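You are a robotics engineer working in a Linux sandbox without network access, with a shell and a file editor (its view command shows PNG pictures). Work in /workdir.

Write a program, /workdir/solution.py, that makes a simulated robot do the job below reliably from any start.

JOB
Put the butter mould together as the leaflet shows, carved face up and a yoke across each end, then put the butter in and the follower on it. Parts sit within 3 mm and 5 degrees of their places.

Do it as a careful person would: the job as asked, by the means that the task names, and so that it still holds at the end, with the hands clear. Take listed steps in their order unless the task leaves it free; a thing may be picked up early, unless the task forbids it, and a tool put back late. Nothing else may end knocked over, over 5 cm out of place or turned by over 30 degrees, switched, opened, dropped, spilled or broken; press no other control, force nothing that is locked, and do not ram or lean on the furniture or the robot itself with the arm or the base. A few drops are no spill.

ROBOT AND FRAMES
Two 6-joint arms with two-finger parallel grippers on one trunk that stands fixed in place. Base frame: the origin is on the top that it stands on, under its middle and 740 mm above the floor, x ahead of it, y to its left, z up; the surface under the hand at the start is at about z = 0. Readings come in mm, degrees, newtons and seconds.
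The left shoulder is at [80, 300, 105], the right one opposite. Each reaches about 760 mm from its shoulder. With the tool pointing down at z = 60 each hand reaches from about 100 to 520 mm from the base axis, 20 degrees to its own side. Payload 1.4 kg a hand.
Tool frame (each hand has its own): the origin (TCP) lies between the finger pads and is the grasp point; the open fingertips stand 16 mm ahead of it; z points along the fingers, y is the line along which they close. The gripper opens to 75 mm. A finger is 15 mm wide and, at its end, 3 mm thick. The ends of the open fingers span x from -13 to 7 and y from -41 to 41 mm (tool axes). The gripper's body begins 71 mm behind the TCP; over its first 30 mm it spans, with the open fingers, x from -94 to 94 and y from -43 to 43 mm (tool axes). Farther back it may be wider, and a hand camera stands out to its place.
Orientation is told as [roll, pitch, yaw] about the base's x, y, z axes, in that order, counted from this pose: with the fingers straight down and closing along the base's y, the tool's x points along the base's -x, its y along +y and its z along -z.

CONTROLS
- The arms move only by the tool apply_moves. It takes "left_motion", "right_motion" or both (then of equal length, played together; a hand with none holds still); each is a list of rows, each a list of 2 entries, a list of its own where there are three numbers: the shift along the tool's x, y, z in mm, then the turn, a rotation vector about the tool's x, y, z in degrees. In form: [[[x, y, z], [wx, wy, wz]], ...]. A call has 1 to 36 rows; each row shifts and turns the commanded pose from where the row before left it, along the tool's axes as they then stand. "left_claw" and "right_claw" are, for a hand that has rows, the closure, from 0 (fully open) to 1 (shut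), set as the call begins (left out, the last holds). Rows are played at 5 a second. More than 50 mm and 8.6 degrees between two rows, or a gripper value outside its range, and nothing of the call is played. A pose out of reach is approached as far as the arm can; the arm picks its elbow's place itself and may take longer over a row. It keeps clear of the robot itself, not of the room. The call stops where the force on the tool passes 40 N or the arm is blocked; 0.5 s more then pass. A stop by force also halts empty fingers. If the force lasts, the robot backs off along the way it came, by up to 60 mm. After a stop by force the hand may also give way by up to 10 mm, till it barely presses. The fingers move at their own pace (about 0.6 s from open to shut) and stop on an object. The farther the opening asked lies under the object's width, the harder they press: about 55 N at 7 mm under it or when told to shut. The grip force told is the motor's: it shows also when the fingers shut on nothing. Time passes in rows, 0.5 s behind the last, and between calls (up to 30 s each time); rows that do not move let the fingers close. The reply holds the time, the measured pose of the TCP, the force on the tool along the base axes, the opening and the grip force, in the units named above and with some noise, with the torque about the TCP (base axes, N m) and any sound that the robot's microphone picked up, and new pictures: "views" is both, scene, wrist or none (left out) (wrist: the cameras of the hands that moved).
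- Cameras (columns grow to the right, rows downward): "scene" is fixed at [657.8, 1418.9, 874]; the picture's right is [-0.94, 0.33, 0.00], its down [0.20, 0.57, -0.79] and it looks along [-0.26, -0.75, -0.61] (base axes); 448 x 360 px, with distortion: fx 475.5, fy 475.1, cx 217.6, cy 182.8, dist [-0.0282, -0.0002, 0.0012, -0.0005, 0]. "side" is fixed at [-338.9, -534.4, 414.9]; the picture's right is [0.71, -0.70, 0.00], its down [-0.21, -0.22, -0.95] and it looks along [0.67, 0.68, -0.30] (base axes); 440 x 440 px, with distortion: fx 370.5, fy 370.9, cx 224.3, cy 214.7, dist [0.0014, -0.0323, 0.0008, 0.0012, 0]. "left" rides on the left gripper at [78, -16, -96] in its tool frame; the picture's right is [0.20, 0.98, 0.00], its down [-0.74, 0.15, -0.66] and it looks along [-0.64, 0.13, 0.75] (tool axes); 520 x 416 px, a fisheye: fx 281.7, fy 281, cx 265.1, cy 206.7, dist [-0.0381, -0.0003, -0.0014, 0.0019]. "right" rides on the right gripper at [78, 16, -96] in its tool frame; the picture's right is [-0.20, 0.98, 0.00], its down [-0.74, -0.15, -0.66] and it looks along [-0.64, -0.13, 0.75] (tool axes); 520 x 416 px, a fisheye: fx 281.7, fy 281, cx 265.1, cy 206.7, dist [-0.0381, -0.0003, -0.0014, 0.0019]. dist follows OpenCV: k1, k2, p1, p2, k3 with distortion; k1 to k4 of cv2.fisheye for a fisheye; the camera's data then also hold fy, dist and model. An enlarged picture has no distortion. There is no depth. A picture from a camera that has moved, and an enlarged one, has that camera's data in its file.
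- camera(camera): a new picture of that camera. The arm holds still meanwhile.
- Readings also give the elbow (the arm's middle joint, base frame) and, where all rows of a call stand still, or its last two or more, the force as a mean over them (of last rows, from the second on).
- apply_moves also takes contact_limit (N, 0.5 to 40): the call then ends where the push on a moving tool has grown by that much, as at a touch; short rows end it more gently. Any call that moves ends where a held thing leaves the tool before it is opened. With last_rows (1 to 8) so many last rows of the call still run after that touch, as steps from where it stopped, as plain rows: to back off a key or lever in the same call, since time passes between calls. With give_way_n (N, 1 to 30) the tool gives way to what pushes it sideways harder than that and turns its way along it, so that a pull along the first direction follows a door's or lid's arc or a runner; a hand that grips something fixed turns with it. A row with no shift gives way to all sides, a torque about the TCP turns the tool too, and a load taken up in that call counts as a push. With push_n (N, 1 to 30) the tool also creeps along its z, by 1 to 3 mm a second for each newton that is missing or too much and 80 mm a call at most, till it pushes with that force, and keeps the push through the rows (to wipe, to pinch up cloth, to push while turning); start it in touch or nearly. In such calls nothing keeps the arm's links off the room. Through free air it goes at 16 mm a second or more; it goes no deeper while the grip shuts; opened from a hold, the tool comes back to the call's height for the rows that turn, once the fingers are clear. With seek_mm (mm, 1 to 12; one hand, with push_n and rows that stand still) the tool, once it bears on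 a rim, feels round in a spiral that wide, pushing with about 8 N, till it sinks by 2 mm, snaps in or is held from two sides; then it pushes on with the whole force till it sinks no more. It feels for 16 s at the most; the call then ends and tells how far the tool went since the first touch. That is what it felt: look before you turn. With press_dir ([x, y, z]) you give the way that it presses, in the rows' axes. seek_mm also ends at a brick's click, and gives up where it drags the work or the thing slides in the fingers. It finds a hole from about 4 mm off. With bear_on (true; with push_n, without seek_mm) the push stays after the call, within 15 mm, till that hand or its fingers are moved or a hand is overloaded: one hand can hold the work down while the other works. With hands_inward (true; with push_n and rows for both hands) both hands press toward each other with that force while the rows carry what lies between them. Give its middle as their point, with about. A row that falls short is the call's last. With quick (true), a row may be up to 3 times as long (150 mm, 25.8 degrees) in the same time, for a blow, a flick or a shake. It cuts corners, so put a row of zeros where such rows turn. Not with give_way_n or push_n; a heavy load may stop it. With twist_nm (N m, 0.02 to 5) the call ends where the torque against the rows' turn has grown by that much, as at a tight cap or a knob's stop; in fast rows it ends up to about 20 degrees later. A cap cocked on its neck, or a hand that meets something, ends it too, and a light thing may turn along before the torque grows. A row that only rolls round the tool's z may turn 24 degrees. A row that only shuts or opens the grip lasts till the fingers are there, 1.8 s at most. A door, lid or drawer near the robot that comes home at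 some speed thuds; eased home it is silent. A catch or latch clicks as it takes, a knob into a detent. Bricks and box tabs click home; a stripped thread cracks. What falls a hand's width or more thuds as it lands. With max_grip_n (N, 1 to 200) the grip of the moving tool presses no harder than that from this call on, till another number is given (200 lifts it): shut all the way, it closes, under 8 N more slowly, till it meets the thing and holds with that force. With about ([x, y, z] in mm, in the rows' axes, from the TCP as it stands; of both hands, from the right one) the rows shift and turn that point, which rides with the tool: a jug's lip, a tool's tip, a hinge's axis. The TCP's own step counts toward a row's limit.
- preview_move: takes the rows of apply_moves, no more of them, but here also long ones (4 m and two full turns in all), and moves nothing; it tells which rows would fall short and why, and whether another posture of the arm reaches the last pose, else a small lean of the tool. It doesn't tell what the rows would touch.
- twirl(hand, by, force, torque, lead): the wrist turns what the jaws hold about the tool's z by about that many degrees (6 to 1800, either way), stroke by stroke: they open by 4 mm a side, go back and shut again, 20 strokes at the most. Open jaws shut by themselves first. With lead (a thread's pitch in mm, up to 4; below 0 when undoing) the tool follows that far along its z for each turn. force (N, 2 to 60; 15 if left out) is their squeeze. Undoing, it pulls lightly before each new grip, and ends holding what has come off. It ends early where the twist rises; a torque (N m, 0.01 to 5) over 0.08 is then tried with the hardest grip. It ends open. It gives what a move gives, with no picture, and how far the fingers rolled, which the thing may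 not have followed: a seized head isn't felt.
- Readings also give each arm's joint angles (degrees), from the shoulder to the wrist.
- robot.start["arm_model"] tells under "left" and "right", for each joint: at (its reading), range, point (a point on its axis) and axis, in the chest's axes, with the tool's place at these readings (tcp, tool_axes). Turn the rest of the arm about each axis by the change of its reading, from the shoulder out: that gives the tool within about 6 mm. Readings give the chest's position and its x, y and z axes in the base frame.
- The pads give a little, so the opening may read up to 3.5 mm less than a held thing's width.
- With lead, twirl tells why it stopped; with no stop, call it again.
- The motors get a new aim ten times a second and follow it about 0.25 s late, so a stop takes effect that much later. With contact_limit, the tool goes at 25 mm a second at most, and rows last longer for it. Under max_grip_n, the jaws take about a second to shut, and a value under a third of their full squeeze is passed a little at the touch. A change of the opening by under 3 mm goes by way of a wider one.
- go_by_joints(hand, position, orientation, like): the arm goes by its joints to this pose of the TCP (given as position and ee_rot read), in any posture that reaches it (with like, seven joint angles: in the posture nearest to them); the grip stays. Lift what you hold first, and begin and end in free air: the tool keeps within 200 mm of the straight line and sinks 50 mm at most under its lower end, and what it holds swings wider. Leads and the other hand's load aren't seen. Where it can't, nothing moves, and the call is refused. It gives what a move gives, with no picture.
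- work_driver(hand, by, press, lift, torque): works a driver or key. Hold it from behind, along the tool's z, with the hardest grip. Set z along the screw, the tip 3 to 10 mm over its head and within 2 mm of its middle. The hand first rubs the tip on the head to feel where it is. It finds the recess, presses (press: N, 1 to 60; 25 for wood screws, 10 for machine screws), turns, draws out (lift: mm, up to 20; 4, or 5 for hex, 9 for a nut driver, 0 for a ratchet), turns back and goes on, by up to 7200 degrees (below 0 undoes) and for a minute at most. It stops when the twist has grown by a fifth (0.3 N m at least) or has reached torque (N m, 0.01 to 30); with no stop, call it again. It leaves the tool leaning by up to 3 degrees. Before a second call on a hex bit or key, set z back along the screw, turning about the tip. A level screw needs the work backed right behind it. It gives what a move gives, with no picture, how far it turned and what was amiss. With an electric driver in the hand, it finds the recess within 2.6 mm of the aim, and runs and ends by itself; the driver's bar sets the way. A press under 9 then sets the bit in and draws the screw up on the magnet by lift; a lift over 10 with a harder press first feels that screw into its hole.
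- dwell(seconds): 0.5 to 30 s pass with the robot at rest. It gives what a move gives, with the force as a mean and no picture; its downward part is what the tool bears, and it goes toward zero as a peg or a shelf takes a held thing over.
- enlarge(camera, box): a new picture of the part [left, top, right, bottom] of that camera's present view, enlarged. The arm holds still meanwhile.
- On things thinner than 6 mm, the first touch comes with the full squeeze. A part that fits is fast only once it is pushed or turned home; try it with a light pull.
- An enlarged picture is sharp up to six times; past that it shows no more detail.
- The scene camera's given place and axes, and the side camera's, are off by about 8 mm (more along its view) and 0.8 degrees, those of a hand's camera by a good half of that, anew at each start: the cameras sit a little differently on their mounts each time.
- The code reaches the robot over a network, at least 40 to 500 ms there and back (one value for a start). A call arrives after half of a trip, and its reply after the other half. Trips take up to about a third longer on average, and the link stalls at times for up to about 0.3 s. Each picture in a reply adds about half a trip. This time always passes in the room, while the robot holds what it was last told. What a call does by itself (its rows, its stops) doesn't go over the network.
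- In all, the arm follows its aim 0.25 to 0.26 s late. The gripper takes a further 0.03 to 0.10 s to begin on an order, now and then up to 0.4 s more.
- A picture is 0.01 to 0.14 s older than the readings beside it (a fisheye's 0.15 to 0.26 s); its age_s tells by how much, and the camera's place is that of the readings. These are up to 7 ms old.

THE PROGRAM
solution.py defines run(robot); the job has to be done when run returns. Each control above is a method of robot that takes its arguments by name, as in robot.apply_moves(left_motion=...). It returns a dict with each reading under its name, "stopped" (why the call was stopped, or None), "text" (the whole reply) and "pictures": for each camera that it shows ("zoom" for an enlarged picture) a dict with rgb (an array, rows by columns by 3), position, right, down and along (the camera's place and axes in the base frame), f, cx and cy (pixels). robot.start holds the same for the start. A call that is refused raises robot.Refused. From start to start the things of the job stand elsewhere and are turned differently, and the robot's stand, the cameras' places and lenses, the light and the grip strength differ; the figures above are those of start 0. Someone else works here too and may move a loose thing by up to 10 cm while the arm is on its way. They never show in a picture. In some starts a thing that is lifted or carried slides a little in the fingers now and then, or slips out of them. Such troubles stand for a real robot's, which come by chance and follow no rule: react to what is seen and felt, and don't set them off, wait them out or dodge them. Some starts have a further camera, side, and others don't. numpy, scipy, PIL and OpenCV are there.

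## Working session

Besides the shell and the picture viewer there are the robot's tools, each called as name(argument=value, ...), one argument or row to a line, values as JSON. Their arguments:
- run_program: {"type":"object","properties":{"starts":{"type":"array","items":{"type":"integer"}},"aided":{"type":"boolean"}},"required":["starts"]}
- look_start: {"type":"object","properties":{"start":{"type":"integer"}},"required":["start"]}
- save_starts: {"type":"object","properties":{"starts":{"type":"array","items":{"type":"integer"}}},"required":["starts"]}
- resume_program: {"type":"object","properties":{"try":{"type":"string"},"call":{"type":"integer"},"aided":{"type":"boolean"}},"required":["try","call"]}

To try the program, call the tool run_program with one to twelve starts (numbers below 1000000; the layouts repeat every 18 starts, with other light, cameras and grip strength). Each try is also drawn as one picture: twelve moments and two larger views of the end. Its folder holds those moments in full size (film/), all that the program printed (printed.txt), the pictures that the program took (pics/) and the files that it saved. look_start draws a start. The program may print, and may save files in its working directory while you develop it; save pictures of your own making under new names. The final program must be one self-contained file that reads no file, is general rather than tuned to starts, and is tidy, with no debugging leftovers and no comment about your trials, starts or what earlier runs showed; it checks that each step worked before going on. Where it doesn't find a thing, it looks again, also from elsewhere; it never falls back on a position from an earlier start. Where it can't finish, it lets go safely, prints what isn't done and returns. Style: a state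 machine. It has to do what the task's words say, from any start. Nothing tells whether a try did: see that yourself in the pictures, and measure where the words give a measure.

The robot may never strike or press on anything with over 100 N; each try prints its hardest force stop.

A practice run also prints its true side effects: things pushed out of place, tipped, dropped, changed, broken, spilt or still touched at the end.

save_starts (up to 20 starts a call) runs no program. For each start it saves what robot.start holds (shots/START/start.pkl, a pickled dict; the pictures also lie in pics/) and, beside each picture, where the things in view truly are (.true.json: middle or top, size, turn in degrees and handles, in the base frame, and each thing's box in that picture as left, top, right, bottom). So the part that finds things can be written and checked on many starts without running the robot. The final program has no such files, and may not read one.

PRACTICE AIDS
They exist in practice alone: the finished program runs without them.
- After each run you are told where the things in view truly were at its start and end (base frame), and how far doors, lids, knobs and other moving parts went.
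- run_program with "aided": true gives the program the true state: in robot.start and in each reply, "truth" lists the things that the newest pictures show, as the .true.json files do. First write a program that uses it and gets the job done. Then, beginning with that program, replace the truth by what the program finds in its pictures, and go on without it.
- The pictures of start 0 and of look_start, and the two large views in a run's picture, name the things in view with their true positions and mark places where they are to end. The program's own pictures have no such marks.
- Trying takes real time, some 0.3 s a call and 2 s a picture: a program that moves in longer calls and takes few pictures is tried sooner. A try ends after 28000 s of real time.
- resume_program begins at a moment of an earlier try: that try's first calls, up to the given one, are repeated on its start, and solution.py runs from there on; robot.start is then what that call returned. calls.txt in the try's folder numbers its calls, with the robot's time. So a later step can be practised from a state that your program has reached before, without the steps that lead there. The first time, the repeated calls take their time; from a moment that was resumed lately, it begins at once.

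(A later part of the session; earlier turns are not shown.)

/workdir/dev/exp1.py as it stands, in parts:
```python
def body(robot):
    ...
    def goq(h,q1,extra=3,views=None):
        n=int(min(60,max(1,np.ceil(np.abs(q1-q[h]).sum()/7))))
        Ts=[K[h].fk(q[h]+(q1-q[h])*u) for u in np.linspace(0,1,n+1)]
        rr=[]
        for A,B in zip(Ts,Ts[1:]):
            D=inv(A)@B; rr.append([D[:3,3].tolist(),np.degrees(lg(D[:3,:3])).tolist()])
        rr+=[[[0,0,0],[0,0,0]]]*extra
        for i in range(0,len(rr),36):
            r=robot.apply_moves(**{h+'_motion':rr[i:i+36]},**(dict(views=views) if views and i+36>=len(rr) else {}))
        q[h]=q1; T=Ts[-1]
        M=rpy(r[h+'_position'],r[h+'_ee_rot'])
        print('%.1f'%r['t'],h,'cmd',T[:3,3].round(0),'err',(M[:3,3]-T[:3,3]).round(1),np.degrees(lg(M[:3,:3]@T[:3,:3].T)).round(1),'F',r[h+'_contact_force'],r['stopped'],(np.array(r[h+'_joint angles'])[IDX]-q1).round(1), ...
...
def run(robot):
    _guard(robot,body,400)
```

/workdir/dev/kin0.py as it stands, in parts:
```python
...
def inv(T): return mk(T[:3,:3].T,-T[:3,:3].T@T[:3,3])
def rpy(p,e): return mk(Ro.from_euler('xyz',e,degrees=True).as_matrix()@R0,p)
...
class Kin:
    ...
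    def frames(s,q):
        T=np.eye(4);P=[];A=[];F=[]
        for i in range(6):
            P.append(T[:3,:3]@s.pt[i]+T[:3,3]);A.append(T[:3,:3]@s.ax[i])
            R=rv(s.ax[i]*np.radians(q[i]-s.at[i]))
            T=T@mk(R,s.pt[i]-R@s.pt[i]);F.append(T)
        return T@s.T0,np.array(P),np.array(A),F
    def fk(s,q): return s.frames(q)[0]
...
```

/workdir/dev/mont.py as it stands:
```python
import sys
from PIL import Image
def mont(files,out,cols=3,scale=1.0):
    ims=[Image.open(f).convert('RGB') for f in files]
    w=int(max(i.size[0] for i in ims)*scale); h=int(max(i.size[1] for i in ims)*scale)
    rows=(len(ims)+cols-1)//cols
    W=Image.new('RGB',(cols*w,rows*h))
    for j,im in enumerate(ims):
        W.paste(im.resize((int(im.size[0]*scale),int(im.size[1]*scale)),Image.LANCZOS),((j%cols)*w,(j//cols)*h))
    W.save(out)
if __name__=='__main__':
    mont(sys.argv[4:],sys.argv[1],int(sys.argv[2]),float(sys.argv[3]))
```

```bash
cd /workdir; ls runs/005_start2/pics | grep png | tr '\n' ' '; f=$(ls runs/005_start2/pics/*left.png | sed -n '2p;3p;5p;8p;11p;14p'); g=$(ls runs/005_start2/pics/*right.png | sed -n '3p;5p;9p'); python3 dev/mont.py dev/m1.png 3 1.0 $f $g
```

```text
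000_left.png 000_right.png 000_scene.png 000_side.png 002_left.png 004_left.png 008_left.png 009_left.png 011_left.png 012_left.png 014_left.png 016_left.png 017_left.png 019_left.png 021_left.png 023_left.png 025_left.png 027_left.png 028_left.png 030_left.png 031_left.png 033_left.png 034_left.png 036_left.png 038_left.png 039_left.png 041_left.png 042_left.png 044_left.png 045_left.png 048_right.png 050_right.png 051_right.png 053_right.png 054_right.png 057_right.png 058_right.png 059_right.png 062_right.png 063_right.png 065_right.png 066_right.png 
```

View /workdir/dev/m1.png

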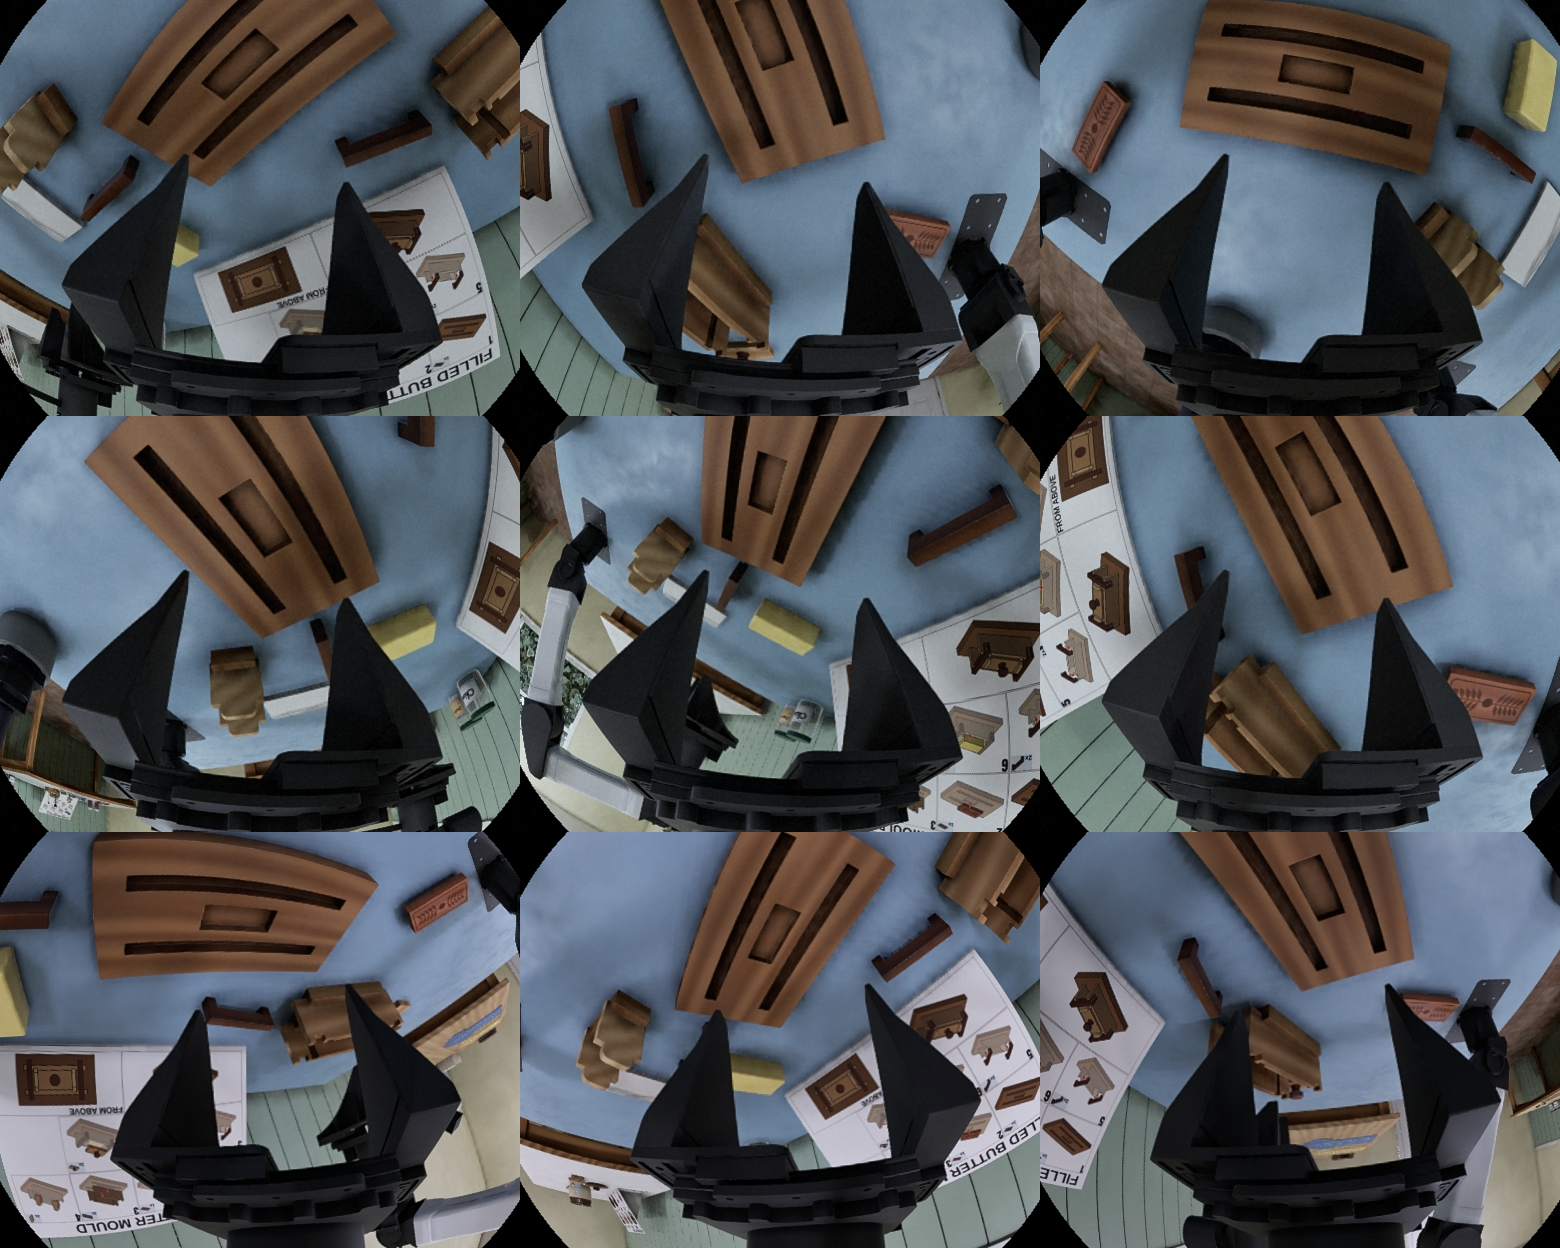

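```bash
mkdir -p /workdir/src; cd /workdir; cat > src/a_geometry.py <<'E'
import itertools

import cv2
import numpy as np
from scipy.ndimage import maximum_filter1d
from scipy.spatial import ConvexHull
from scipy.spatial.transform import Rotation

X, Y, Z = np.eye(3)
DEG = np.pi / 180
HANDS = ("left", "right")


# ---------------------------------------------------------------- rigid motions
# A pose is a 4 x 4 matrix in mm; a twist is (shift, rotation vector) in the pose's own axes.

def rot(vector):
    return Rotation.from_rotvec(vector).as_matrix()


def pose(position=(0, 0, 0), rotation=None):
    out = np.eye(4)
    out[:3, 3] = position
    if rotation is not None:
        out[:3, :3] = rotation
    return out


def turn(axis, degrees):
    return pose(rotation=rot(axis * degrees * DEG))


def flat(x, y, z, yaw):
    return pose((x, y, z), rot(Z * yaw * DEG))


def inverse(T):
    return pose(-T[:3, :3].T @ T[:3, 3], T[:3, :3].T)


def apply(T, points):
    return np.asarray(points, float) @ T[:3, :3].T + T[:3, 3]


def from_twist(twist):
    return pose(twist[:3], rot(twist[3:]))


def to_twist(T):
    return np.r_[T[:3, 3], Rotation.from_matrix(T[:3, :3]).as_rotvec()]


def adjoint(T):
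    """Carries a twist from the axes of T into the axes in which T is given."""
    R = T[:3, :3]
    return np.block([[R, np.cross(T[:3, 3], R.T).T], [np.zeros((3, 3)), R]])


def raised(T, height):
    return pose((0, 0, height)) @ T


def yaw_of(T):
    return np.arctan2(T[1, 0], T[0, 0]) / DEG


def tilt_of(T):
    return np.arccos(np.clip(T[2, 2], -1, 1)) / DEG


def spread(shift, angle):
    """Covariance of a twist from its deviations in mm and degrees (one or three of each)."""
    return np.diag(np.r_[np.ones(3) * shift, np.ones(3) * angle * DEG] ** 2)


# ---------------------------------------------------------------- solid models

def box(xs, ys, zs):
    return np.array(list(itertools.product(xs, ys, zs)), float)


def slab(xs, outline):
    """An outline in y and z, drawn out along x."""
    return np.array([(x, y, z) for x in xs for y, z in outline], float)


def drum(radius, zs):
    angles = np.arange(12) * np.pi / 6
    return np.array([(radius * np.cos(a), radius * np.sin(a), z) for a in angles for z in zs])


def mirrored(piece, axis):
    return [piece, piece * (1 - 2 * axis)]


class Shape:
    """A union of convex pieces, with points along its creases. Round pieces have no creases."""

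    def __init__(self, pieces, colour, round_pieces=()):
        self.colour = colour
        self.pieces = list(pieces) + list(round_pieces)
        self.corners = np.vstack(self.pieces)
        self.low, self.high = self.corners.min(0), self.corners.max(0)
        self.radius = np.linalg.norm(self.corners, axis=1).max()
        planes = [self._planes(piece) for piece in self.pieces]
        most = max(map(len, planes))
        self.planes = np.array([np.vstack([p, np.tile(p[0], (most - len(p), 1))]) for p in planes])
        self._trace_creases(zip(pieces, planes))

    @staticmethod
    def _planes(piece):
        return np.unique(ConvexHull(piece).equations.round(5) + 0.0, axis=0)

    def _trace_creases(self, pieces):
        found = {}
        around = (np.arange(24) + 0.5) * np.pi / 12
        for piece, planes in pieces:
            on_face = np.abs(piece @ planes[:, :3].T + planes[:, 3]) < 0.01
            for i, j in itertools.combinations(range(len(piece)), 2):
                faces = planes[on_face[i] & on_face[j], :3]
                length = np.linalg.norm(piece[j] - piece[i])
                if len(faces) != 2 or length < 2:
                    continue
                along = (piece[j] - piece[i]) / length
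                count = int(length / 1.5)
                points = piece[i] + np.outer((np.arange(count) + 0.5) / count * length, along)
                ring = 0.2 * (np.outer(np.cos(around), faces[0]) + np.outer(np.sin(around), np.cross(along, faces[0])))
                filled = (self.distance((points[:, None] + ring).reshape(-1, 3)) < 0).reshape(count, -1).mean(1)
                for point, part in zip(points, filled):
                    if abs(part - 0.5) > 0.07 and part < 0.9:
                        found.setdefault(tuple(np.floor(point / 1.2)), np.r_[point, along, part < 0.5])
        table = np.array(list(found.values())).reshape(-1, 7)
        self.points, self.tangents, self.convex = table[:, :3], table[:, 3:6], table[:, 6] > 0

    def distance(self, points):
        """How far the points lie outside (at least); negative inside."""
        pieces, faces, _ = self.planes.shape
        planes = self.planes.reshape(-1, 4)
        return (points @ planes[:, :3].T + planes[:, 3]).reshape(-1, pieces, faces).max(2).min(1)

    def hit(self, origin, rays):
        """The distance along each ray to the shape; inf where it misses."""
        pieces, faces, _ = self.planes.shape
        normals = self.planes[:, :, :3].reshape(-1, 3)
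        gap = -(normals @ origin + self.planes[:, :, 3].ravel())
        slope = rays @ normals.T + 1e-12
        reach = (gap / slope).reshape(-1, pieces, faces)
        entering = (slope < 0).reshape(reach.shape)
        near = np.where(entering, reach, 0).max(2)
        far = np.where(entering, np.inf, reach).min(2)
        return np.where(near < far, near, np.inf).min(1)


def first_hits(solids, rays):
    """For unit rays from the origin: the distance to the nearest of the (shape, pose) solids, and its index."""
    depth, index = np.full(len(rays), np.inf), np.full(len(rays), -1)
    for i, (shape, T) in enumerate(solids):
        centre = T[:3, 3]
        ahead = np.maximum(rays @ centre, 0)
        close = np.flatnonzero(centre @ centre - ahead ** 2 < shape.radius ** 2)
        if len(close):
            found = shape.hit(-T[:3, :3].T @ centre, rays[close] @ T[:3, :3])
            nearer = found < depth[close]
            depth[close[nearer]], index[close[nearer]] = found[nearer], i
    return depth, index
E
cat > dev/v0.py <<'E'
import sys; sys.path[:0]=['/workdir/dev','/workdir/src']
from a_geometry import *
import pickle
np.set_printoptions(precision=2,suppress=True,linewidth=170)
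class Cam:
    def __init__(s,p):
        s.rgb=p['rgb']; s.f=np.array([p['f'],p.get('fy',p['f'])]); s.c=np.array([p['cx'],p['cy']]); s.model=p.get('model'); s.k=np.array(p.get('dist',[0]*5))
        R=np.column_stack([p['right'],p['down'],p['along']]); s.T=pose(p['position'],Rotation.from_matrix(R).as_matrix())
        im=cv2.GaussianBlur(s.rgb.astype(np.float32),(0,0),0.7); s.im=im
        s.gx=cv2.Sobel(im,cv2.CV_32F,1,0,ksize=3,scale=1/8); s.gy=cv2.Sobel(im,cv2.CV_32F,0,1,ksize=3,scale=1/8)
        b=cv2.GaussianBlur(im,(0,0),0.8)
        s.warm=(b[...,0]-b[...,2])/(b.sum(2)+20)
    def proj(s,P):
        if s.model=='fisheye':
            r=np.hypot(P[:,0],P[:,1])+1e-9; a=np.arctan2(r,P[:,2]); a2=a*a; k=s.k
            return P[:,:2]*(a*(1+a2*(k[0]+a2*(k[1]+a2*(k[2]+a2*k[3]))))/r)[:,None]*s.f+s.c
        u=P[:,:2]/np.maximum(P[:,2:],1e-3); r2=(u*u).sum(1)[:,None]; k=s.k
        x,y=u[:,:1],u[:,1:]
        u=u*(1+r2*(k[0]+r2*k[1]))+np.hstack([2*k[2]*x*y+k[3]*(r2+2*x*x),k[2]*(r2+2*y*y)+2*k[3]*x*y])
        return u*s.f+s.c
    def rays(s,uv):
        u=(np.array(uv,float)-s.c)/s.f
        if s.model=='fisheye':
            d=np.linalg.norm(u,axis=1)+1e-9; a=d.copy(); k=s.k
            for _ in range(8): a2=a*a; a=d/(1+a2*(k[0]+a2*(k[1]+a2*(k[2]+a2*k[3]))))
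            return np.column_stack([u*(np.sin(a)/d)[:,None],np.cos(a)])
        v=u.copy()
        for _ in range(5): v=v+u-(s.proj(np.column_stack([v,np.ones(len(v))]))-s.c)/s.f
        P=np.column_stack([v,np.ones(len(v))]); return P/np.linalg.norm(P,axis=1)[:,None]
def samples(cam,shape,T,others=(),mask=None):
    P=apply(T,shape.points); d=np.linalg.norm(P,axis=1); uv=cam.proj(P); h,w=cam.rgb.shape[:2]
    ok=(uv[:,0]>2)&(uv[:,0]<w-3)&(uv[:,1]>2)&(uv[:,1]<h-3)&(P[:,2]>0)
    if cam.model=='fisheye': ok&=np.linalg.norm(uv-cam.c,axis=1)<275
    i=np.flatnonzero(ok)
    if mask is not None: i=i[~mask[uv[i,1].astype(int),uv[i,0].astype(int)]]
    S=[(shape,T)]+list(others)
    dep,_=first_hits(S,P[i]/d[i,None]); i=i[dep>d[i]-0.6]
    P,uv,d=P[i],uv[i],d[i]
    t=cam.proj(P+0.1*shape.tangents[i]@T[:3,:3].T)-uv; t/=np.linalg.norm(t,axis=1)[:,None]+1e-12
    n=np.column_stack([-t[:,1],t[:,0]])
    G=np.column_stack([((cam.proj(P+0.01*T[:3,k])-uv)*n).sum(1)*100 for k in range(3)])
    J=np.hstack([G,np.cross(shape.points[i],G)])
    side=np.array([first_hits(S,cam.rays(uv+sg*1.5*n))[1] for sg in(-1,1)]).T
    return i,uv,n,J,side
def profiles(cam,uv,n,side,offs):
    x=(uv[:,:1]+n[:,:1]*offs).astype(np.float32); y=(uv[:,1:]+n[:,1:]*offs).astype(np.float32)
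    g=lambda im,dx=0,dy=0: cv2.remap(im,(x+dx).astype(np.float32),(y+dy).astype(np.float32),cv2.INTER_LINEAR,borderMode=cv2.BORDER_REPLICATE)
    gx=sum(g(cam.gx,-k*n[:,1:],k*n[:,:1]) for k in(-1.5,0,1.5))/3; gy=sum(g(cam.gy,-k*n[:,1:],k*n[:,:1]) for k in(-1.5,0,1.5))/3
    gn=np.linalg.norm(gx*n[:,0,None,None]+gy*n[:,1,None,None],axis=2); gt=np.linalg.norm(gy*n[:,0,None,None]-gx*n[:,1,None,None],axis=2)
    rel=np.maximum(gn-gt,0)/(g(cam.im).mean(2)+30)
    s=rel**2/(rel**2+0.04**2)
    sil=(side[:,0]<0).astype(int)-(side[:,1]<0)
    dw=(g(cam.warm,2.5*n[:,:1],2.5*n[:,1:])-g(cam.warm,-2.5*n[:,:1],-2.5*n[:,1:]))*sil[:,None]
    s=np.where(sil[:,None]!=0,s*np.clip(dw/0.12,0,1),s*0.6*np.clip(g(cam.warm)/0.05,0,1))
    return gn,s
rng=np.random.default_rng(0)
def fit(cam,shape,T,cov,others=(),mask=None,search=True):
    T0=T.copy(); Pi=np.linalg.inv(cov)
    if search:
      for rnd in range(2):
        i,uv,n,J,side=samples(cam,shape,T,others,mask)
        if len(i)<15: return None
        k=rng.permutation(len(i))[:250]; uv,n,J,side=uv[k],n[k],J[k],side[k]
        R=int(min(70,3*np.sqrt(np.einsum('ij,jk,ik->i',J,cov,J).max())+3)); offs=np.arange(-R,R+1.)
        gn,s=profiles(cam,uv,n,side,offs)
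        m=np.zeros(6); C=cov/(1+8*rnd); rows=np.arange(len(k)); d0=to_twist(inverse(T0)@T)
        for it in range(9):
            wd=np.sqrt(np.einsum('ij,jk,ik->i',J,C,J).mean())*0.35
            sb=cv2.GaussianBlur(maximum_filter1d(s,2*int(wd/2)+1,axis=1),(0,1),max(wd*0.7,0.4))
            D=rng.multivariate_normal(m,C,1500)
            sc=sb[rows,np.clip(np.rint(D@J.T)+R,0,2*R).astype(int)].mean(1)*100-0.25*np.einsum('ij,jk,ik->i',D+d0,Pi,D+d0)
            E=D[np.argsort(-sc)[:60]]; m=E.mean(0); C=np.cov(E.T)*1.2+0.1*C
        T=T@from_twist(m)
    for sig in(2.5,1.5,1.0):
        i,uv,n,J,side=samples(cam,shape,T,others,mask)
        if len(i)<15: return None
        offs=np.arange(-6,6.1,0.5); gn,s=profiles(cam,uv,n,side,offs)
        a,b,c=gn[:,:-2],gn[:,1:-1],gn[:,2:]
        pk=(b>a)&(b>=c); pos=offs[1:-1]+0.5*np.clip(0.5*(a-c)/(a-2*b+c-1e-6),-.5,.5); w0=pk*s[:,1:-1]
        d=np.zeros(6); d0=to_twist(inverse(T0)@T)
        for it in range(5):
            r=pos-(J@d)[:,None]; W=w0*np.exp(-0.5*(r/sig)**2); j=W.argmax(1); ar=np.arange(len(j)); w=W[ar,j]; y=pos[ar,j]
            H=(J.T*w)@J/2; d=np.linalg.solve(H+Pi,J.T@(w*y)/2-Pi@d0)
        T=T@from_twist(d)
    res=y-J@d
    return dict(T=T,H=H,q=(w>0.2).mean(),n=len(i),rms=np.sqrt((w*res**2).sum()/w.sum()),i=i,res=res,w=w,J=J,uv=uv,side=side)
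def overlay(cam,items,scale=2,mask=None,gain=1.4):
    im=cv2.resize(np.clip(cam.rgb*gain,0,255).astype(np.uint8),None,fx=scale,fy=scale,interpolation=cv2.INTER_CUBIC)
    for k,(sh,T) in enumerate(items):
        i,uv,n,J,side=samples(cam,sh,T,[x for j,x in enumerate(items) if j!=k],mask)
        for p in uv:
            x,y=((p+0.5)*scale-0.5).round().astype(int); im[y,x]=(0,255,0)
    return im
def tile(ims,out,cols=2):
    h=max(i.shape[0] for i in ims); w=max(i.shape[1] for i in ims); rows=-(-len(ims)//cols)
    W=np.zeros((rows*h,cols*w,3),np.uint8)
    for k,i in enumerate(ims): W[k//cols*h:k//cols*h+i.shape[0],k%cols*w:k%cols*w+i.shape[1]]=i
    cv2.imwrite(out,W[...,::-1])
def base_shape(gl=91,g0=25,g1=39,gd=12,rl=31,rw=15,rd=6):
    p=[box((-115,115),(-65,65),(0,22-gd))]
    z=(22-gd,22)
    p+=mirrored(box((-115,115),(g1,65),z),Y)+mirrored(box((gl,115),(-g1,g1),z),X)+mirrored(box((-gl,gl),(rw,g0),z),Y)+mirrored(box((rl,gl),(-rw,rw),z),X)+[box((-rl,rl),(-rw,rw),(22-gd,22-rd))]
    return Shape(p,'wood')
def edge_offsets(shape,fits,minw=15):
    """per straight edge (folded by symmetry): offsets across it"""
    acc={}
    for f in fits:
        for i,res,w,J in zip(f['i'],f['res'],f['w'],f['J']):
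            p=shape.points[i]; t=shape.tangents[i]; ax=np.abs(t).argmax()
            if abs(t[ax])<0.999: continue
            o=[a for a in range(3) if a!=ax]; sg=np.array([np.sign(p[0]) or 1,np.sign(p[1]) or 1,1.])
            if not getattr(shape,'fold_y',True): sg[1]=1
            key=('xyz'[ax],)+tuple((p*sg)[o].round(1)); g=(J[:3]*sg)[o]
            a=acc.setdefault(key,[np.zeros((2,2)),np.zeros(2),0,0]); a[0]+=w*np.outer(g,g); a[1]+=w*g*res; a[2]+=w; a[3]+=1
    for k in sorted(acc):
        H,b,w,n=acc[k]
        if w>minw: C=np.linalg.inv(H+np.eye(2)*2); print(k[0],np.array(k[1:]),'off',C@b,'sd',2*np.sqrt(np.diag(C)),'w %.2f n %d'%(w/n,n))
E
cat > dev/fit1.py <<'E'
from v0 import *
import time
t=time.time(); sh=base_shape(); print(len(sh.points),time.time()-t)
B=flat(318,41,0,107); out=[]; ims=[]
for run in('005_start2','005_start20'):
    log=pickle.load(open(f'/workdir/runs/{run}/log.pkl','rb'))
    pics={h:[(k,l[2]) for k,l in enumerate(log) if h in (l[2].get('pictures') or {}) and k>0] for h in HANDS}
    for h in HANDS:
        mx=np.max([r['pictures'][h]['rgb'].mean(2) for k,r in pics[h]],0); mask=cv2.dilate((mx<75).astype(np.uint8),np.ones((7,7)))>0
        for k,r in pics[h]:
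            cam=Cam(r['pictures'][h]); T=inverse(cam.T)@B
            A=adjoint(inverse(T)@pose((0,0,60))); cov=A@spread(7,2.5)@A.T
            f=fit(cam,sh,T,cov,mask=mask)
            C=B@inverse(f['T']); d=C@inverse(cam.T)
            print(run,h,k,'q %.2f n %d rms %.2f'%(f['q'],f['n'],f['rms']),'dpos',C[:3,3]-cam.T[:3,3],'drot',to_twist(d)[3:]/DEG)
            f.update(run=run,h=h,k=k,C=C,read={a:b for a,b in r.items() if a!='pictures'},Cr=cam.T); out.append(f)
            if k in(2,5,31,33): ims.append(overlay(cam,[(sh,f['T'])],mask=mask)[:520])
pickle.dump(out,open('/workdir/dev/fit1.pkl','wb'))
edge_offsets(sh,[f for f in out if f['q']>0.6]); print(time.time()-t)
tile(ims[:4],'/workdir/dev/m1.png')
E
cd dev; export OMP_NUM_THREADS=1 OPENBLAS_NUM_THREADS=1; timeout 300 python3 fit1.py | awk 'NR<=40 || NR>77'
```

```text
2360 0.3476231098175049
005_start2 left 2 q 0.64 n 1213 rms 0.60 dpos [ 4.54  0.29 -0.4 ] drot [ 3.7  -0.57 -0.55]
005_start2 left 3 q 0.61 n 1012 rms 0.59 dpos [  2.26   3.94 -11.72] drot [ 3.11  1.1  -0.63]
005_start2 left 5 q 0.86 n 1384 rms 0.60 dpos [ 3.88 -0.72  0.34] drot [ 3.49 -2.13 -0.32]
005_start2 left 6 q 0.83 n 1456 rms 0.62 dpos [-0.31 -2.31  0.44] drot [ 3.48 -2.95 -0.69]
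005_start2 left 7 q 0.82 n 1524 rms 0.52 dpos [ 2.52 -2.39  2.32] drot [ 3.65 -2.59 -0.56]
005_start2 left 8 q 0.82 n 1487 rms 0.60 dpos [ 4.39  2.78 -3.25] drot [ 3.69 -1.    0.04]
005_start2 left 9 q 0.78 n 1412 rms 0.64 dpos [4.35 1.99 3.85] drot [ 3.81 -0.44  0.04]
005_start2 left 10 q 0.78 n 1257 rms 0.60 dpos [ 4.3  -0.4   4.38] drot [ 3.7  -1.18 -0.29]
005_start2 left 11 q 0.86 n 1457 rms 0.58 dpos [ 5.34  2.89 -4.18] drot [ 3.88 -1.52 -0.01]
005_start2 left 12 q 0.71 n 1188 rms 0.57 dpos [ 3.82 -0.3   3.63] drot [ 3.4   1.38 -0.32]
005_start2 left 13 q 0.73 n 1400 rms 0.59 dpos [ 2.34 -1.09  2.28] drot [ 3.85 -1.8  -0.36]
005_start2 left 14 q 0.84 n 1501 rms 0.62 dpos [ 4.09 -2.13  0.92] drot [4.07 0.83 0.07]
005_start2 left 15 q 0.71 n 1133 rms 0.58 dpos [  6.52   3.67 -12.54] drot [2.76 1.31 0.13]
005_start2 left 16 q 0.71 n 1180 rms 0.57 dpos [  5.41   2.73 -12.01] drot [3.12 1.18 0.02]
005_start2 left 17 q 0.69 n 1350 rms 0.59 dpos [4.66 1.69 2.86] drot [ 3.55 -0.16 -0.05]
005_start2 left 18 q 0.75 n 1238 rms 0.60 dpos [5.21 2.67 1.41] drot [ 3.54 -0.71  0.23]
005_start2 left 19 q 0.82 n 1478 rms 0.56 dpos [ 6.37  3.83 -2.83] drot [ 3.57 -1.4   0.16]
005_start2 left 20 q 0.85 n 1485 rms 0.59 dpos [ 3.69  1.42 -2.12] drot [ 3.77 -1.24  0.19]
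005_start2 left 21 q 0.85 n 1489 rms 0.60 dpos [2.89 0.65 0.24] drot [ 3.83 -0.46  0.71]
005_start2 left 22 q 0.85 n 1249 rms 0.58 dpos [  3.42   7.88 -11.26] drot [ 3.5  -0.77 -0.3 ]
005_start2 left 23 q 0.86 n 1472 rms 0.62 dpos [ 4.41  2.87 -8.27] drot [ 3.65 -0.18  0.42]
005_start2 left 24 q 0.76 n 1331 rms 0.55 dpos [ 4.68  1.81 -0.79] drot [ 3.62 -0.59  0.33]
005_start2 left 25 q 0.84 n 1500 rms 0.58 dpos [ 1.44  6.15 -8.82] drot [ 3.42 -0.97 -1.08]
005_start2 left 26 q 0.86 n 1361 rms 0.61 dpos [ 6.09 -1.83  4.98] drot [ 3.68 -1.44 -0.14]
005_start2 left 27 q 0.78 n 1597 rms 0.65 dpos [ 0.95 -0.14  0.77] drot [ 3.57 -2.38 -0.35]
005_start2 left 28 q 0.83 n 1491 rms 0.57 dpos [ 2.9   1.18 -1.65] drot [ 3.89 -1.05  0.25]
005_start2 right 30 q 0.87 n 1462 rms 0.55 dpos [-12.07  -5.53   3.54] drot [ 1.74 -1.47  1.39]
005_start2 right 31 q 0.85 n 1532 rms 0.52 dpos [-3.37 -7.24  0.67] drot [ 1.92 -1.71  1.12]
005_start2 right 32 q 0.74 n 1245 rms 0.58 dpos [-11.7   -1.15  10.14] drot [ 1.67 -0.93  1.11]
005_start2 right 33 q 0.86 n 1431 rms 0.55 dpos [-14.8    0.44   5.79] drot [ 1.24 -0.31  0.93]
005_start2 right 34 q 0.73 n 1439 rms 0.52 dpos [-12.15  -2.35   6.61] drot [ 1.59 -1.08  1.  ]
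005_start2 right 36 q 0.82 n 1184 rms 0.59 dpos [-0.01  3.26  7.01] drot [ 2.22 -0.62  1.16]
005_start2 right 37 q 0.84 n 1500 rms 0.53 dpos [-12.22  -5.83   4.12] drot [ 1.46 -1.56  1.46]
005_start2 right 38 q 0.82 n 1106 rms 0.56 dpos [ 2.25 -1.32  3.21] drot [ 2.21 -0.77  0.74]
005_start2 right 40 q 0.81 n 1350 rms 0.57 dpos [-14.58   1.82  12.17] drot [1.37 0.26 1.45]
005_start2 right 41 q 0.84 n 1403 rms 0.58 dpos [-3.44  0.41  1.8 ] drot [ 2.01 -0.71  1.14]
005_start2 right 42 q 0.85 n 1403 rms 0.58 dpos [-2.26  0.05  2.11] drot [ 2.03 -1.04  1.7 ]
005_start2 right 43 q 0.89 n 1261 rms 0.66 dpos [-1.18  3.52  7.77] drot [ 1.51 -0.4   1.39]
005_start20 left 2 q 0.67 n 1249 rms 0.57 dpos [-2.86  4.84  4.83] drot [ 3.56 -0.5  -0.09]
x [15. 16.] off [-1.83  4.42] sd [0.17 0.39] w 0.33 n 3123
x [15. 22.] off [-0.23  2.36] sd [0.08 0.17] w 0.11 n 6063
x [25. 10.] off [-0.42 -0.22] sd [0.07 0.23] w 0.26 n 7122
x [25. 22.] off [-0.28 -0.43] sd [0.02 0.05] w 0.53 n 17075
x [39. 10.] off [-0.24  0.5 ] sd [0.06 0.12] w 0.31 n 10824
x [39. 22.] off [-1.11 -0.37] sd [0.03 0.07] w 0.26 n 17128
x [65.  0.] off [ 0.03 -0.07] sd [0.04 0.23] w 0.90 n 5005
x [65. 22.] off [ 0.3  -0.12] sd [0.02 0.04] w 0.80 n 19818
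y [31. 16.] off [ 0.45 -1.88] sd [0.14 0.36] w 0.25 n 1591
y [31. 22.] off [-0.3   0.19] sd [0.05 0.12] w 0.47 n 2920
y [91. 10.] off [ 0.44 -0.02] sd [0.25 0.51] w 0.09 n 1294
y [91. 22.] off [-0.19  0.24] sd [0.08 0.15] w 0.53 n 2090
y [115.   0.] off [ 0.   -0.59] sd [0.17 1.06] w 0.79 n 287
y [115.  22.] off [0.09 0.02] sd [0.04 0.07] w 0.89 n 8441
z [31. 15.] off [ 0.33 -0.37] sd [0.57 0.59] w 0.06 n 375
z [91. 25.] off [ 0.16 -0.62] sd [0.26 0.2 ] w 0.23 n 638
z [91. 39.] off [ 0.22 -0.3 ] sd [0.25 0.2 ] w 0.20 n 938
z [115.  65.] off [0.15 0.06] sd [0.15 0.1 ] w 0.85 n 794
21.609058618545532
```

View /workdir/dev/m1.png

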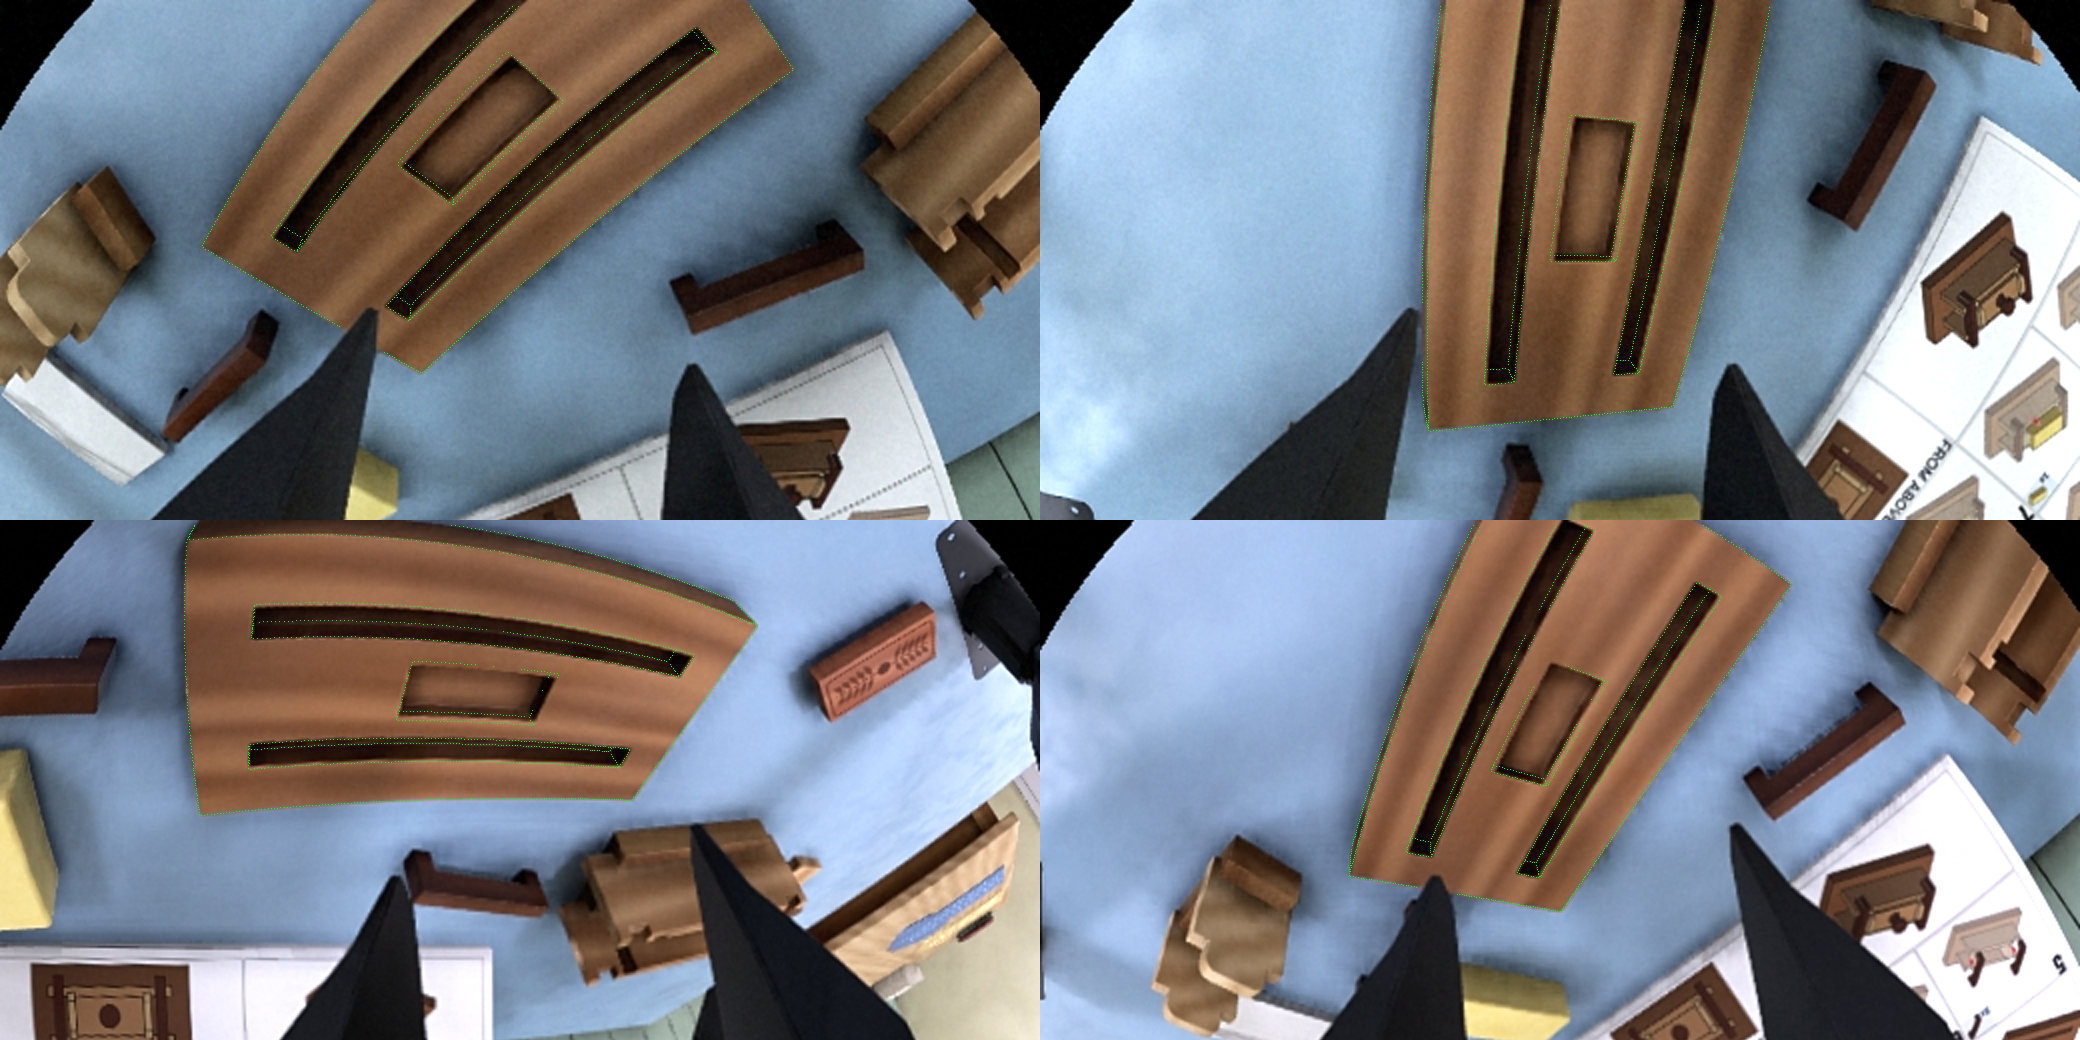

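```bash
cd /workdir/dev; export OMP_NUM_THREADS=1 OPENBLAS_NUM_THREADS=1; sed -i 's/def base_shape(gl=91,g0=25,g1=39,gd=12,rl=31,rw=15,rd=6)/def base_shape(gl=90.7,g0=24.7,g1=38.0,gd=12,rl=30.7,rw=13.2,rd=6)/' v0.py; timeout 300 python3 fit1.py | awk 'NR>77'
cat > armfit.py <<'E'
from v0 import *
import kin0
from scipy.optimize import least_squares
F=pickle.load(open('fit1.pkl','rb'))
def grav(K,q):
    T,P,A,Fr=K.frames(q)
    # lumped masses: upper arm, forearm, wrist, hand
    ms=[(1,1.4,(P[1]+P[2])/2),(2,1.0,(P[2]+P[3])/2),(3,0.45,P[3]),(4,0.4,P[4]),(5,0.8,apply(T,[-40,0,-110]))]
    return np.array([sum(m*9.81*np.cross(c-P[i],[0,0,-1.])@A[i] for j,m,c in ms if j>=i) for i in range(6)])/1000
for run in('005_start2','005_start20'):
    log=pickle.load(open(f'/workdir/runs/{run}/log.pkl','rb')); st=log[0][2]
    for h in HANDS:
        K=kin0.Kin(st,h); fs=[f for f in F if f['run']==run and f['h']==h and f['q']>0.55]
        D=[]
        for f in fs:
            r=f['read']; q=np.array(r[h+'_joint angles'])[kin0.IDX]; T=kin0.rpy(r[h+'_position'],r[h+'_ee_rot'])
            k=f['k']-1
            qp=np.array(log[k][2][h+'_joint angles'])[kin0.IDX]
            _,P,A,_=K.frames(q); Ci=inverse(f['Cr'])
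            J=adjoint(Ci)@np.vstack([np.cross(P,A).T,A.T])*DEG
            D.append((q,J,f['Cr'],f['C'],grav(K,q),np.sign(q-qp),inverse(T)@f['Cr'],to_twist(inverse(T)@K.fk(q))))
        if run=='005_start2': print('mount sd',np.std([d[6][:3,3] for d in D],0),'fk err',np.std([d[7] for d in D],0)*[1,1,1,57,57,57],np.mean([d[7] for d in D],0)*[1,1,1,57,57,57])
        for name,use in(('offs',(0,0)),('+grav',(1,0)),('+back',(0,1)),('both',(1,1))):
            def res(x,raw=False):
                o=[]
                for q,J,Cr,C,g,s,_,_ in D:
                    dq=x[:6]+use[0]*x[15:21]*g+use[1]*x[21:27]*s
                    Cp=flat(x[12],x[13],0,0)@flat(318,41,0,x[14])@flat(-318,-41,0,0)@Cr@from_twist(J@dq)@from_twist(np.r_[x[6:9],x[9:12]*DEG])
                    e=to_twist(inverse(C)@Cp); o.append(np.r_[e[:3],e[3:]/DEG])
                o=np.array(o)
                if raw: return o
                return np.r_[(o/[1,1,1,.25,.25,.25]).ravel(),x[:6]/3,x[6:9]/4,x[9:12]/.5,x[12:15]/.3,x[15:21]/2,x[21:27]/1]
            x=least_squares(res,np.zeros(27)).x
            print(run[4:],h,name,'rms',res(x,1).std(0),'off',x[:6],'mount',x[6:12]); 
            if name=='both': print('     grav',x[15:21],'back',x[21:27],'base',x[12:15])
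E
timeout 300 python3 armfit.py
```

```text
x [13.2 16. ] off [ 0.62 -2.38] sd [0.11 0.31] w 0.27 n 2989
x [13.2 22. ] off [-0.43 -0.42] sd [0.03 0.08] w 0.50 n 5877
x [24.7 10. ] off [-0.38  0.02] sd [0.07 0.23] w 0.26 n 7118
x [24.7 22. ] off [-0.1  -0.14] sd [0.02 0.05] w 0.58 n 16924
x [38. 10.] off [0.2  0.31] sd [0.06 0.14] w 0.27 n 10935
x [38. 22.] off [-0.3 -0.1] sd [0.02 0.05] w 0.55 n 17115
x [65.  0.] off [0.01 0.24] sd [0.05 0.25] w 0.90 n 4456
x [65. 22.] off [ 0.14 -0.08] sd [0.02 0.04] w 0.84 n 19789
y [30.7 16. ] off [ 0.43 -1.78] sd [0.16 0.35] w 0.29 n 1257
y [30.7 22. ] off [-0.06  0.28] sd [0.05 0.12] w 0.57 n 2476
y [90.7 10. ] off [0.51 0.04] sd [0.29 0.57] w 0.08 n 1099
y [90.7 22. ] off [0.05 0.29] sd [0.08 0.15] w 0.56 n 1863
y [115.   0.] off [-0.06 -0.64] sd [0.17 1.06] w 0.81 n 286
y [115.  22.] off [0.05 0.04] sd [0.04 0.07] w 0.90 n 8434
z [30.7 13.2] off [0.34 0.15] sd [0.4  0.33] w 0.16 n 356
z [90.7 24.7] off [ 0.31 -0.55] sd [0.27 0.19] w 0.26 n 597
z [90.7 38. ] off [0.41 0.27] sd [0.24 0.18] w 0.22 n 954
z [115.  65.] off [0.11 0.02] sd [0.15 0.1 ] w 0.88 n 739
23.522347688674927
mount sd [0.49 0.54 0.14] fk err [0.27 0.23 0.22 0.04 0.05 0.04] [ 0.02 -0.06 -0.1  -0.   -0.    0.  ]
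start2 left offs rms [1.44 1.39 0.87 0.19 0.21 0.25] off [-0.05  0.98 -1.18  2.56  2.76 -0.23] mount [-0.4  -0.81  5.15  0.11 -0.08  0.02]
start2 left +grav rms [1.43 1.31 0.84 0.19 0.2  0.25] off [-0.07  1.3  -2.41  2.48  2.73 -0.31] mount [-0.57 -0.73  5.12  0.11 -0.12 -0.  ]
start2 left +back rms [1.37 1.08 0.68 0.18 0.23 0.22] off [-0.02  1.1  -1.14  2.43  2.81 -0.17] mount [-0.48 -0.09  4.64  0.09 -0.04 -0.03]
start2 left both rms [1.34 1.02 0.67 0.18 0.23 0.21] off [-0.04  1.25 -2.96  2.42  2.79 -0.2 ] mount [-0.59 -0.01  4.67  0.06 -0.09 -0.04]
     grav [-0.   -0.02  0.32  0.04 -0.99 -0.73] back [-0.18 -0.01  0.11  0.04 -0.1  -0.04] base [ 0.45 -0.36 -0.49]
mount sd [0.28 0.3  0.15] fk err [0.32 0.23 0.19 0.04 0.05 0.07] [-0.02 -0.    0.01  0.01  0.01 -0.  ]
start2 right offs rms [1.23 1.33 1.2  0.21 0.26 0.23] off [ 0.67 -1.16  1.51 -2.   -1.08 -1.19] mount [-3.47  2.83 -6.07 -0.3  -0.25 -0.14]
start2 right +grav rms [1.3  1.01 1.06 0.23 0.26 0.25] off [ 0.65 -1.9   1.94 -1.98 -1.14 -1.26] mount [-3.44  1.9  -5.16 -0.33 -0.25 -0.11]
start2 right +back rms [1.24 1.31 1.07 0.21 0.22 0.24] off [ 0.68 -1.17  1.54 -2.02 -1.1  -1.18] mount [-3.44  2.96 -6.02 -0.35 -0.24 -0.12]
start2 right both rms [1.3  1.08 0.94 0.24 0.22 0.24] off [ 0.66 -1.9   2.17 -2.06 -1.15 -1.25] mount [-3.43  2.08 -5.16 -0.38 -0.24 -0.1 ]
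     grav [-0.    0.08 -0.15  0.68  1.4   0.15] back [-0.08  0.02  0.06  0.06 -0.07 -0.07] base [-0.25 -0.15 -0.74]
start20 left offs rms [1.34 1.46 0.94 0.16 0.21 0.23] off [-0.14  1.   -1.2   2.49  2.84 -0.02] mount [ 0.8  -2.73 -4.83  0.32 -0.3  -0.12]
start20 left +grav rms [1.33 1.41 0.93 0.16 0.22 0.22] off [-0.17  1.25 -2.57  2.42  2.8  -0.09] mount [ 0.63 -2.68 -4.81  0.3  -0.34 -0.14]
start20 left +back rms [1.21 1.14 0.75 0.17 0.22 0.21] off [-0.12  1.13 -1.17  2.38  2.89  0.01] mount [ 0.65 -1.97 -5.31  0.29 -0.25 -0.19]
start20 left both rms [1.18 1.08 0.74 0.16 0.23 0.2 ] off [-0.14  1.27 -2.98  2.38  2.86 -0.02] mount [ 0.54 -1.91 -5.27  0.26 -0.3  -0.2 ]
     grav [-0.   -0.01  0.32  0.03 -1.01 -0.63] back [-0.2   0.02  0.15  0.06 -0.08 -0.01] base [ 0.46 -0.37 -0.5 ]
start20 right offs rms [0.78 1.23 1.14 0.16 0.21 0.2 ] off [ 0.72 -1.25  1.85 -2.22 -1.01 -1.21] mount [-0.33 -1.91 -1.26 -0.16  0.36  0.25]
start20 right +grav rms [0.8  0.97 1.02 0.19 0.2  0.21] off [ 0.7  -1.94  2.47 -2.2  -1.05 -1.27] mount [-0.3  -2.68 -0.52 -0.18  0.37  0.27]
start20 right +back rms [0.82 1.21 0.94 0.15 0.15 0.19] off [ 0.72 -1.25  1.86 -2.21 -1.05 -1.21] mount [-0.28 -1.86 -1.08 -0.25  0.39  0.27]
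start20 right both rms [0.83 1.07 0.89 0.16 0.14 0.19] off [ 0.71 -1.82  2.57 -2.23 -1.08 -1.26] mount [-0.27 -2.46 -0.49 -0.26  0.39  0.29]
     grav [ 0.    0.06 -0.15  0.43  1.11  0.16] back [-0.08  0.03  0.03  0.01 -0.12 -0.09] base [-0.24 -0.12 -0.86]
```

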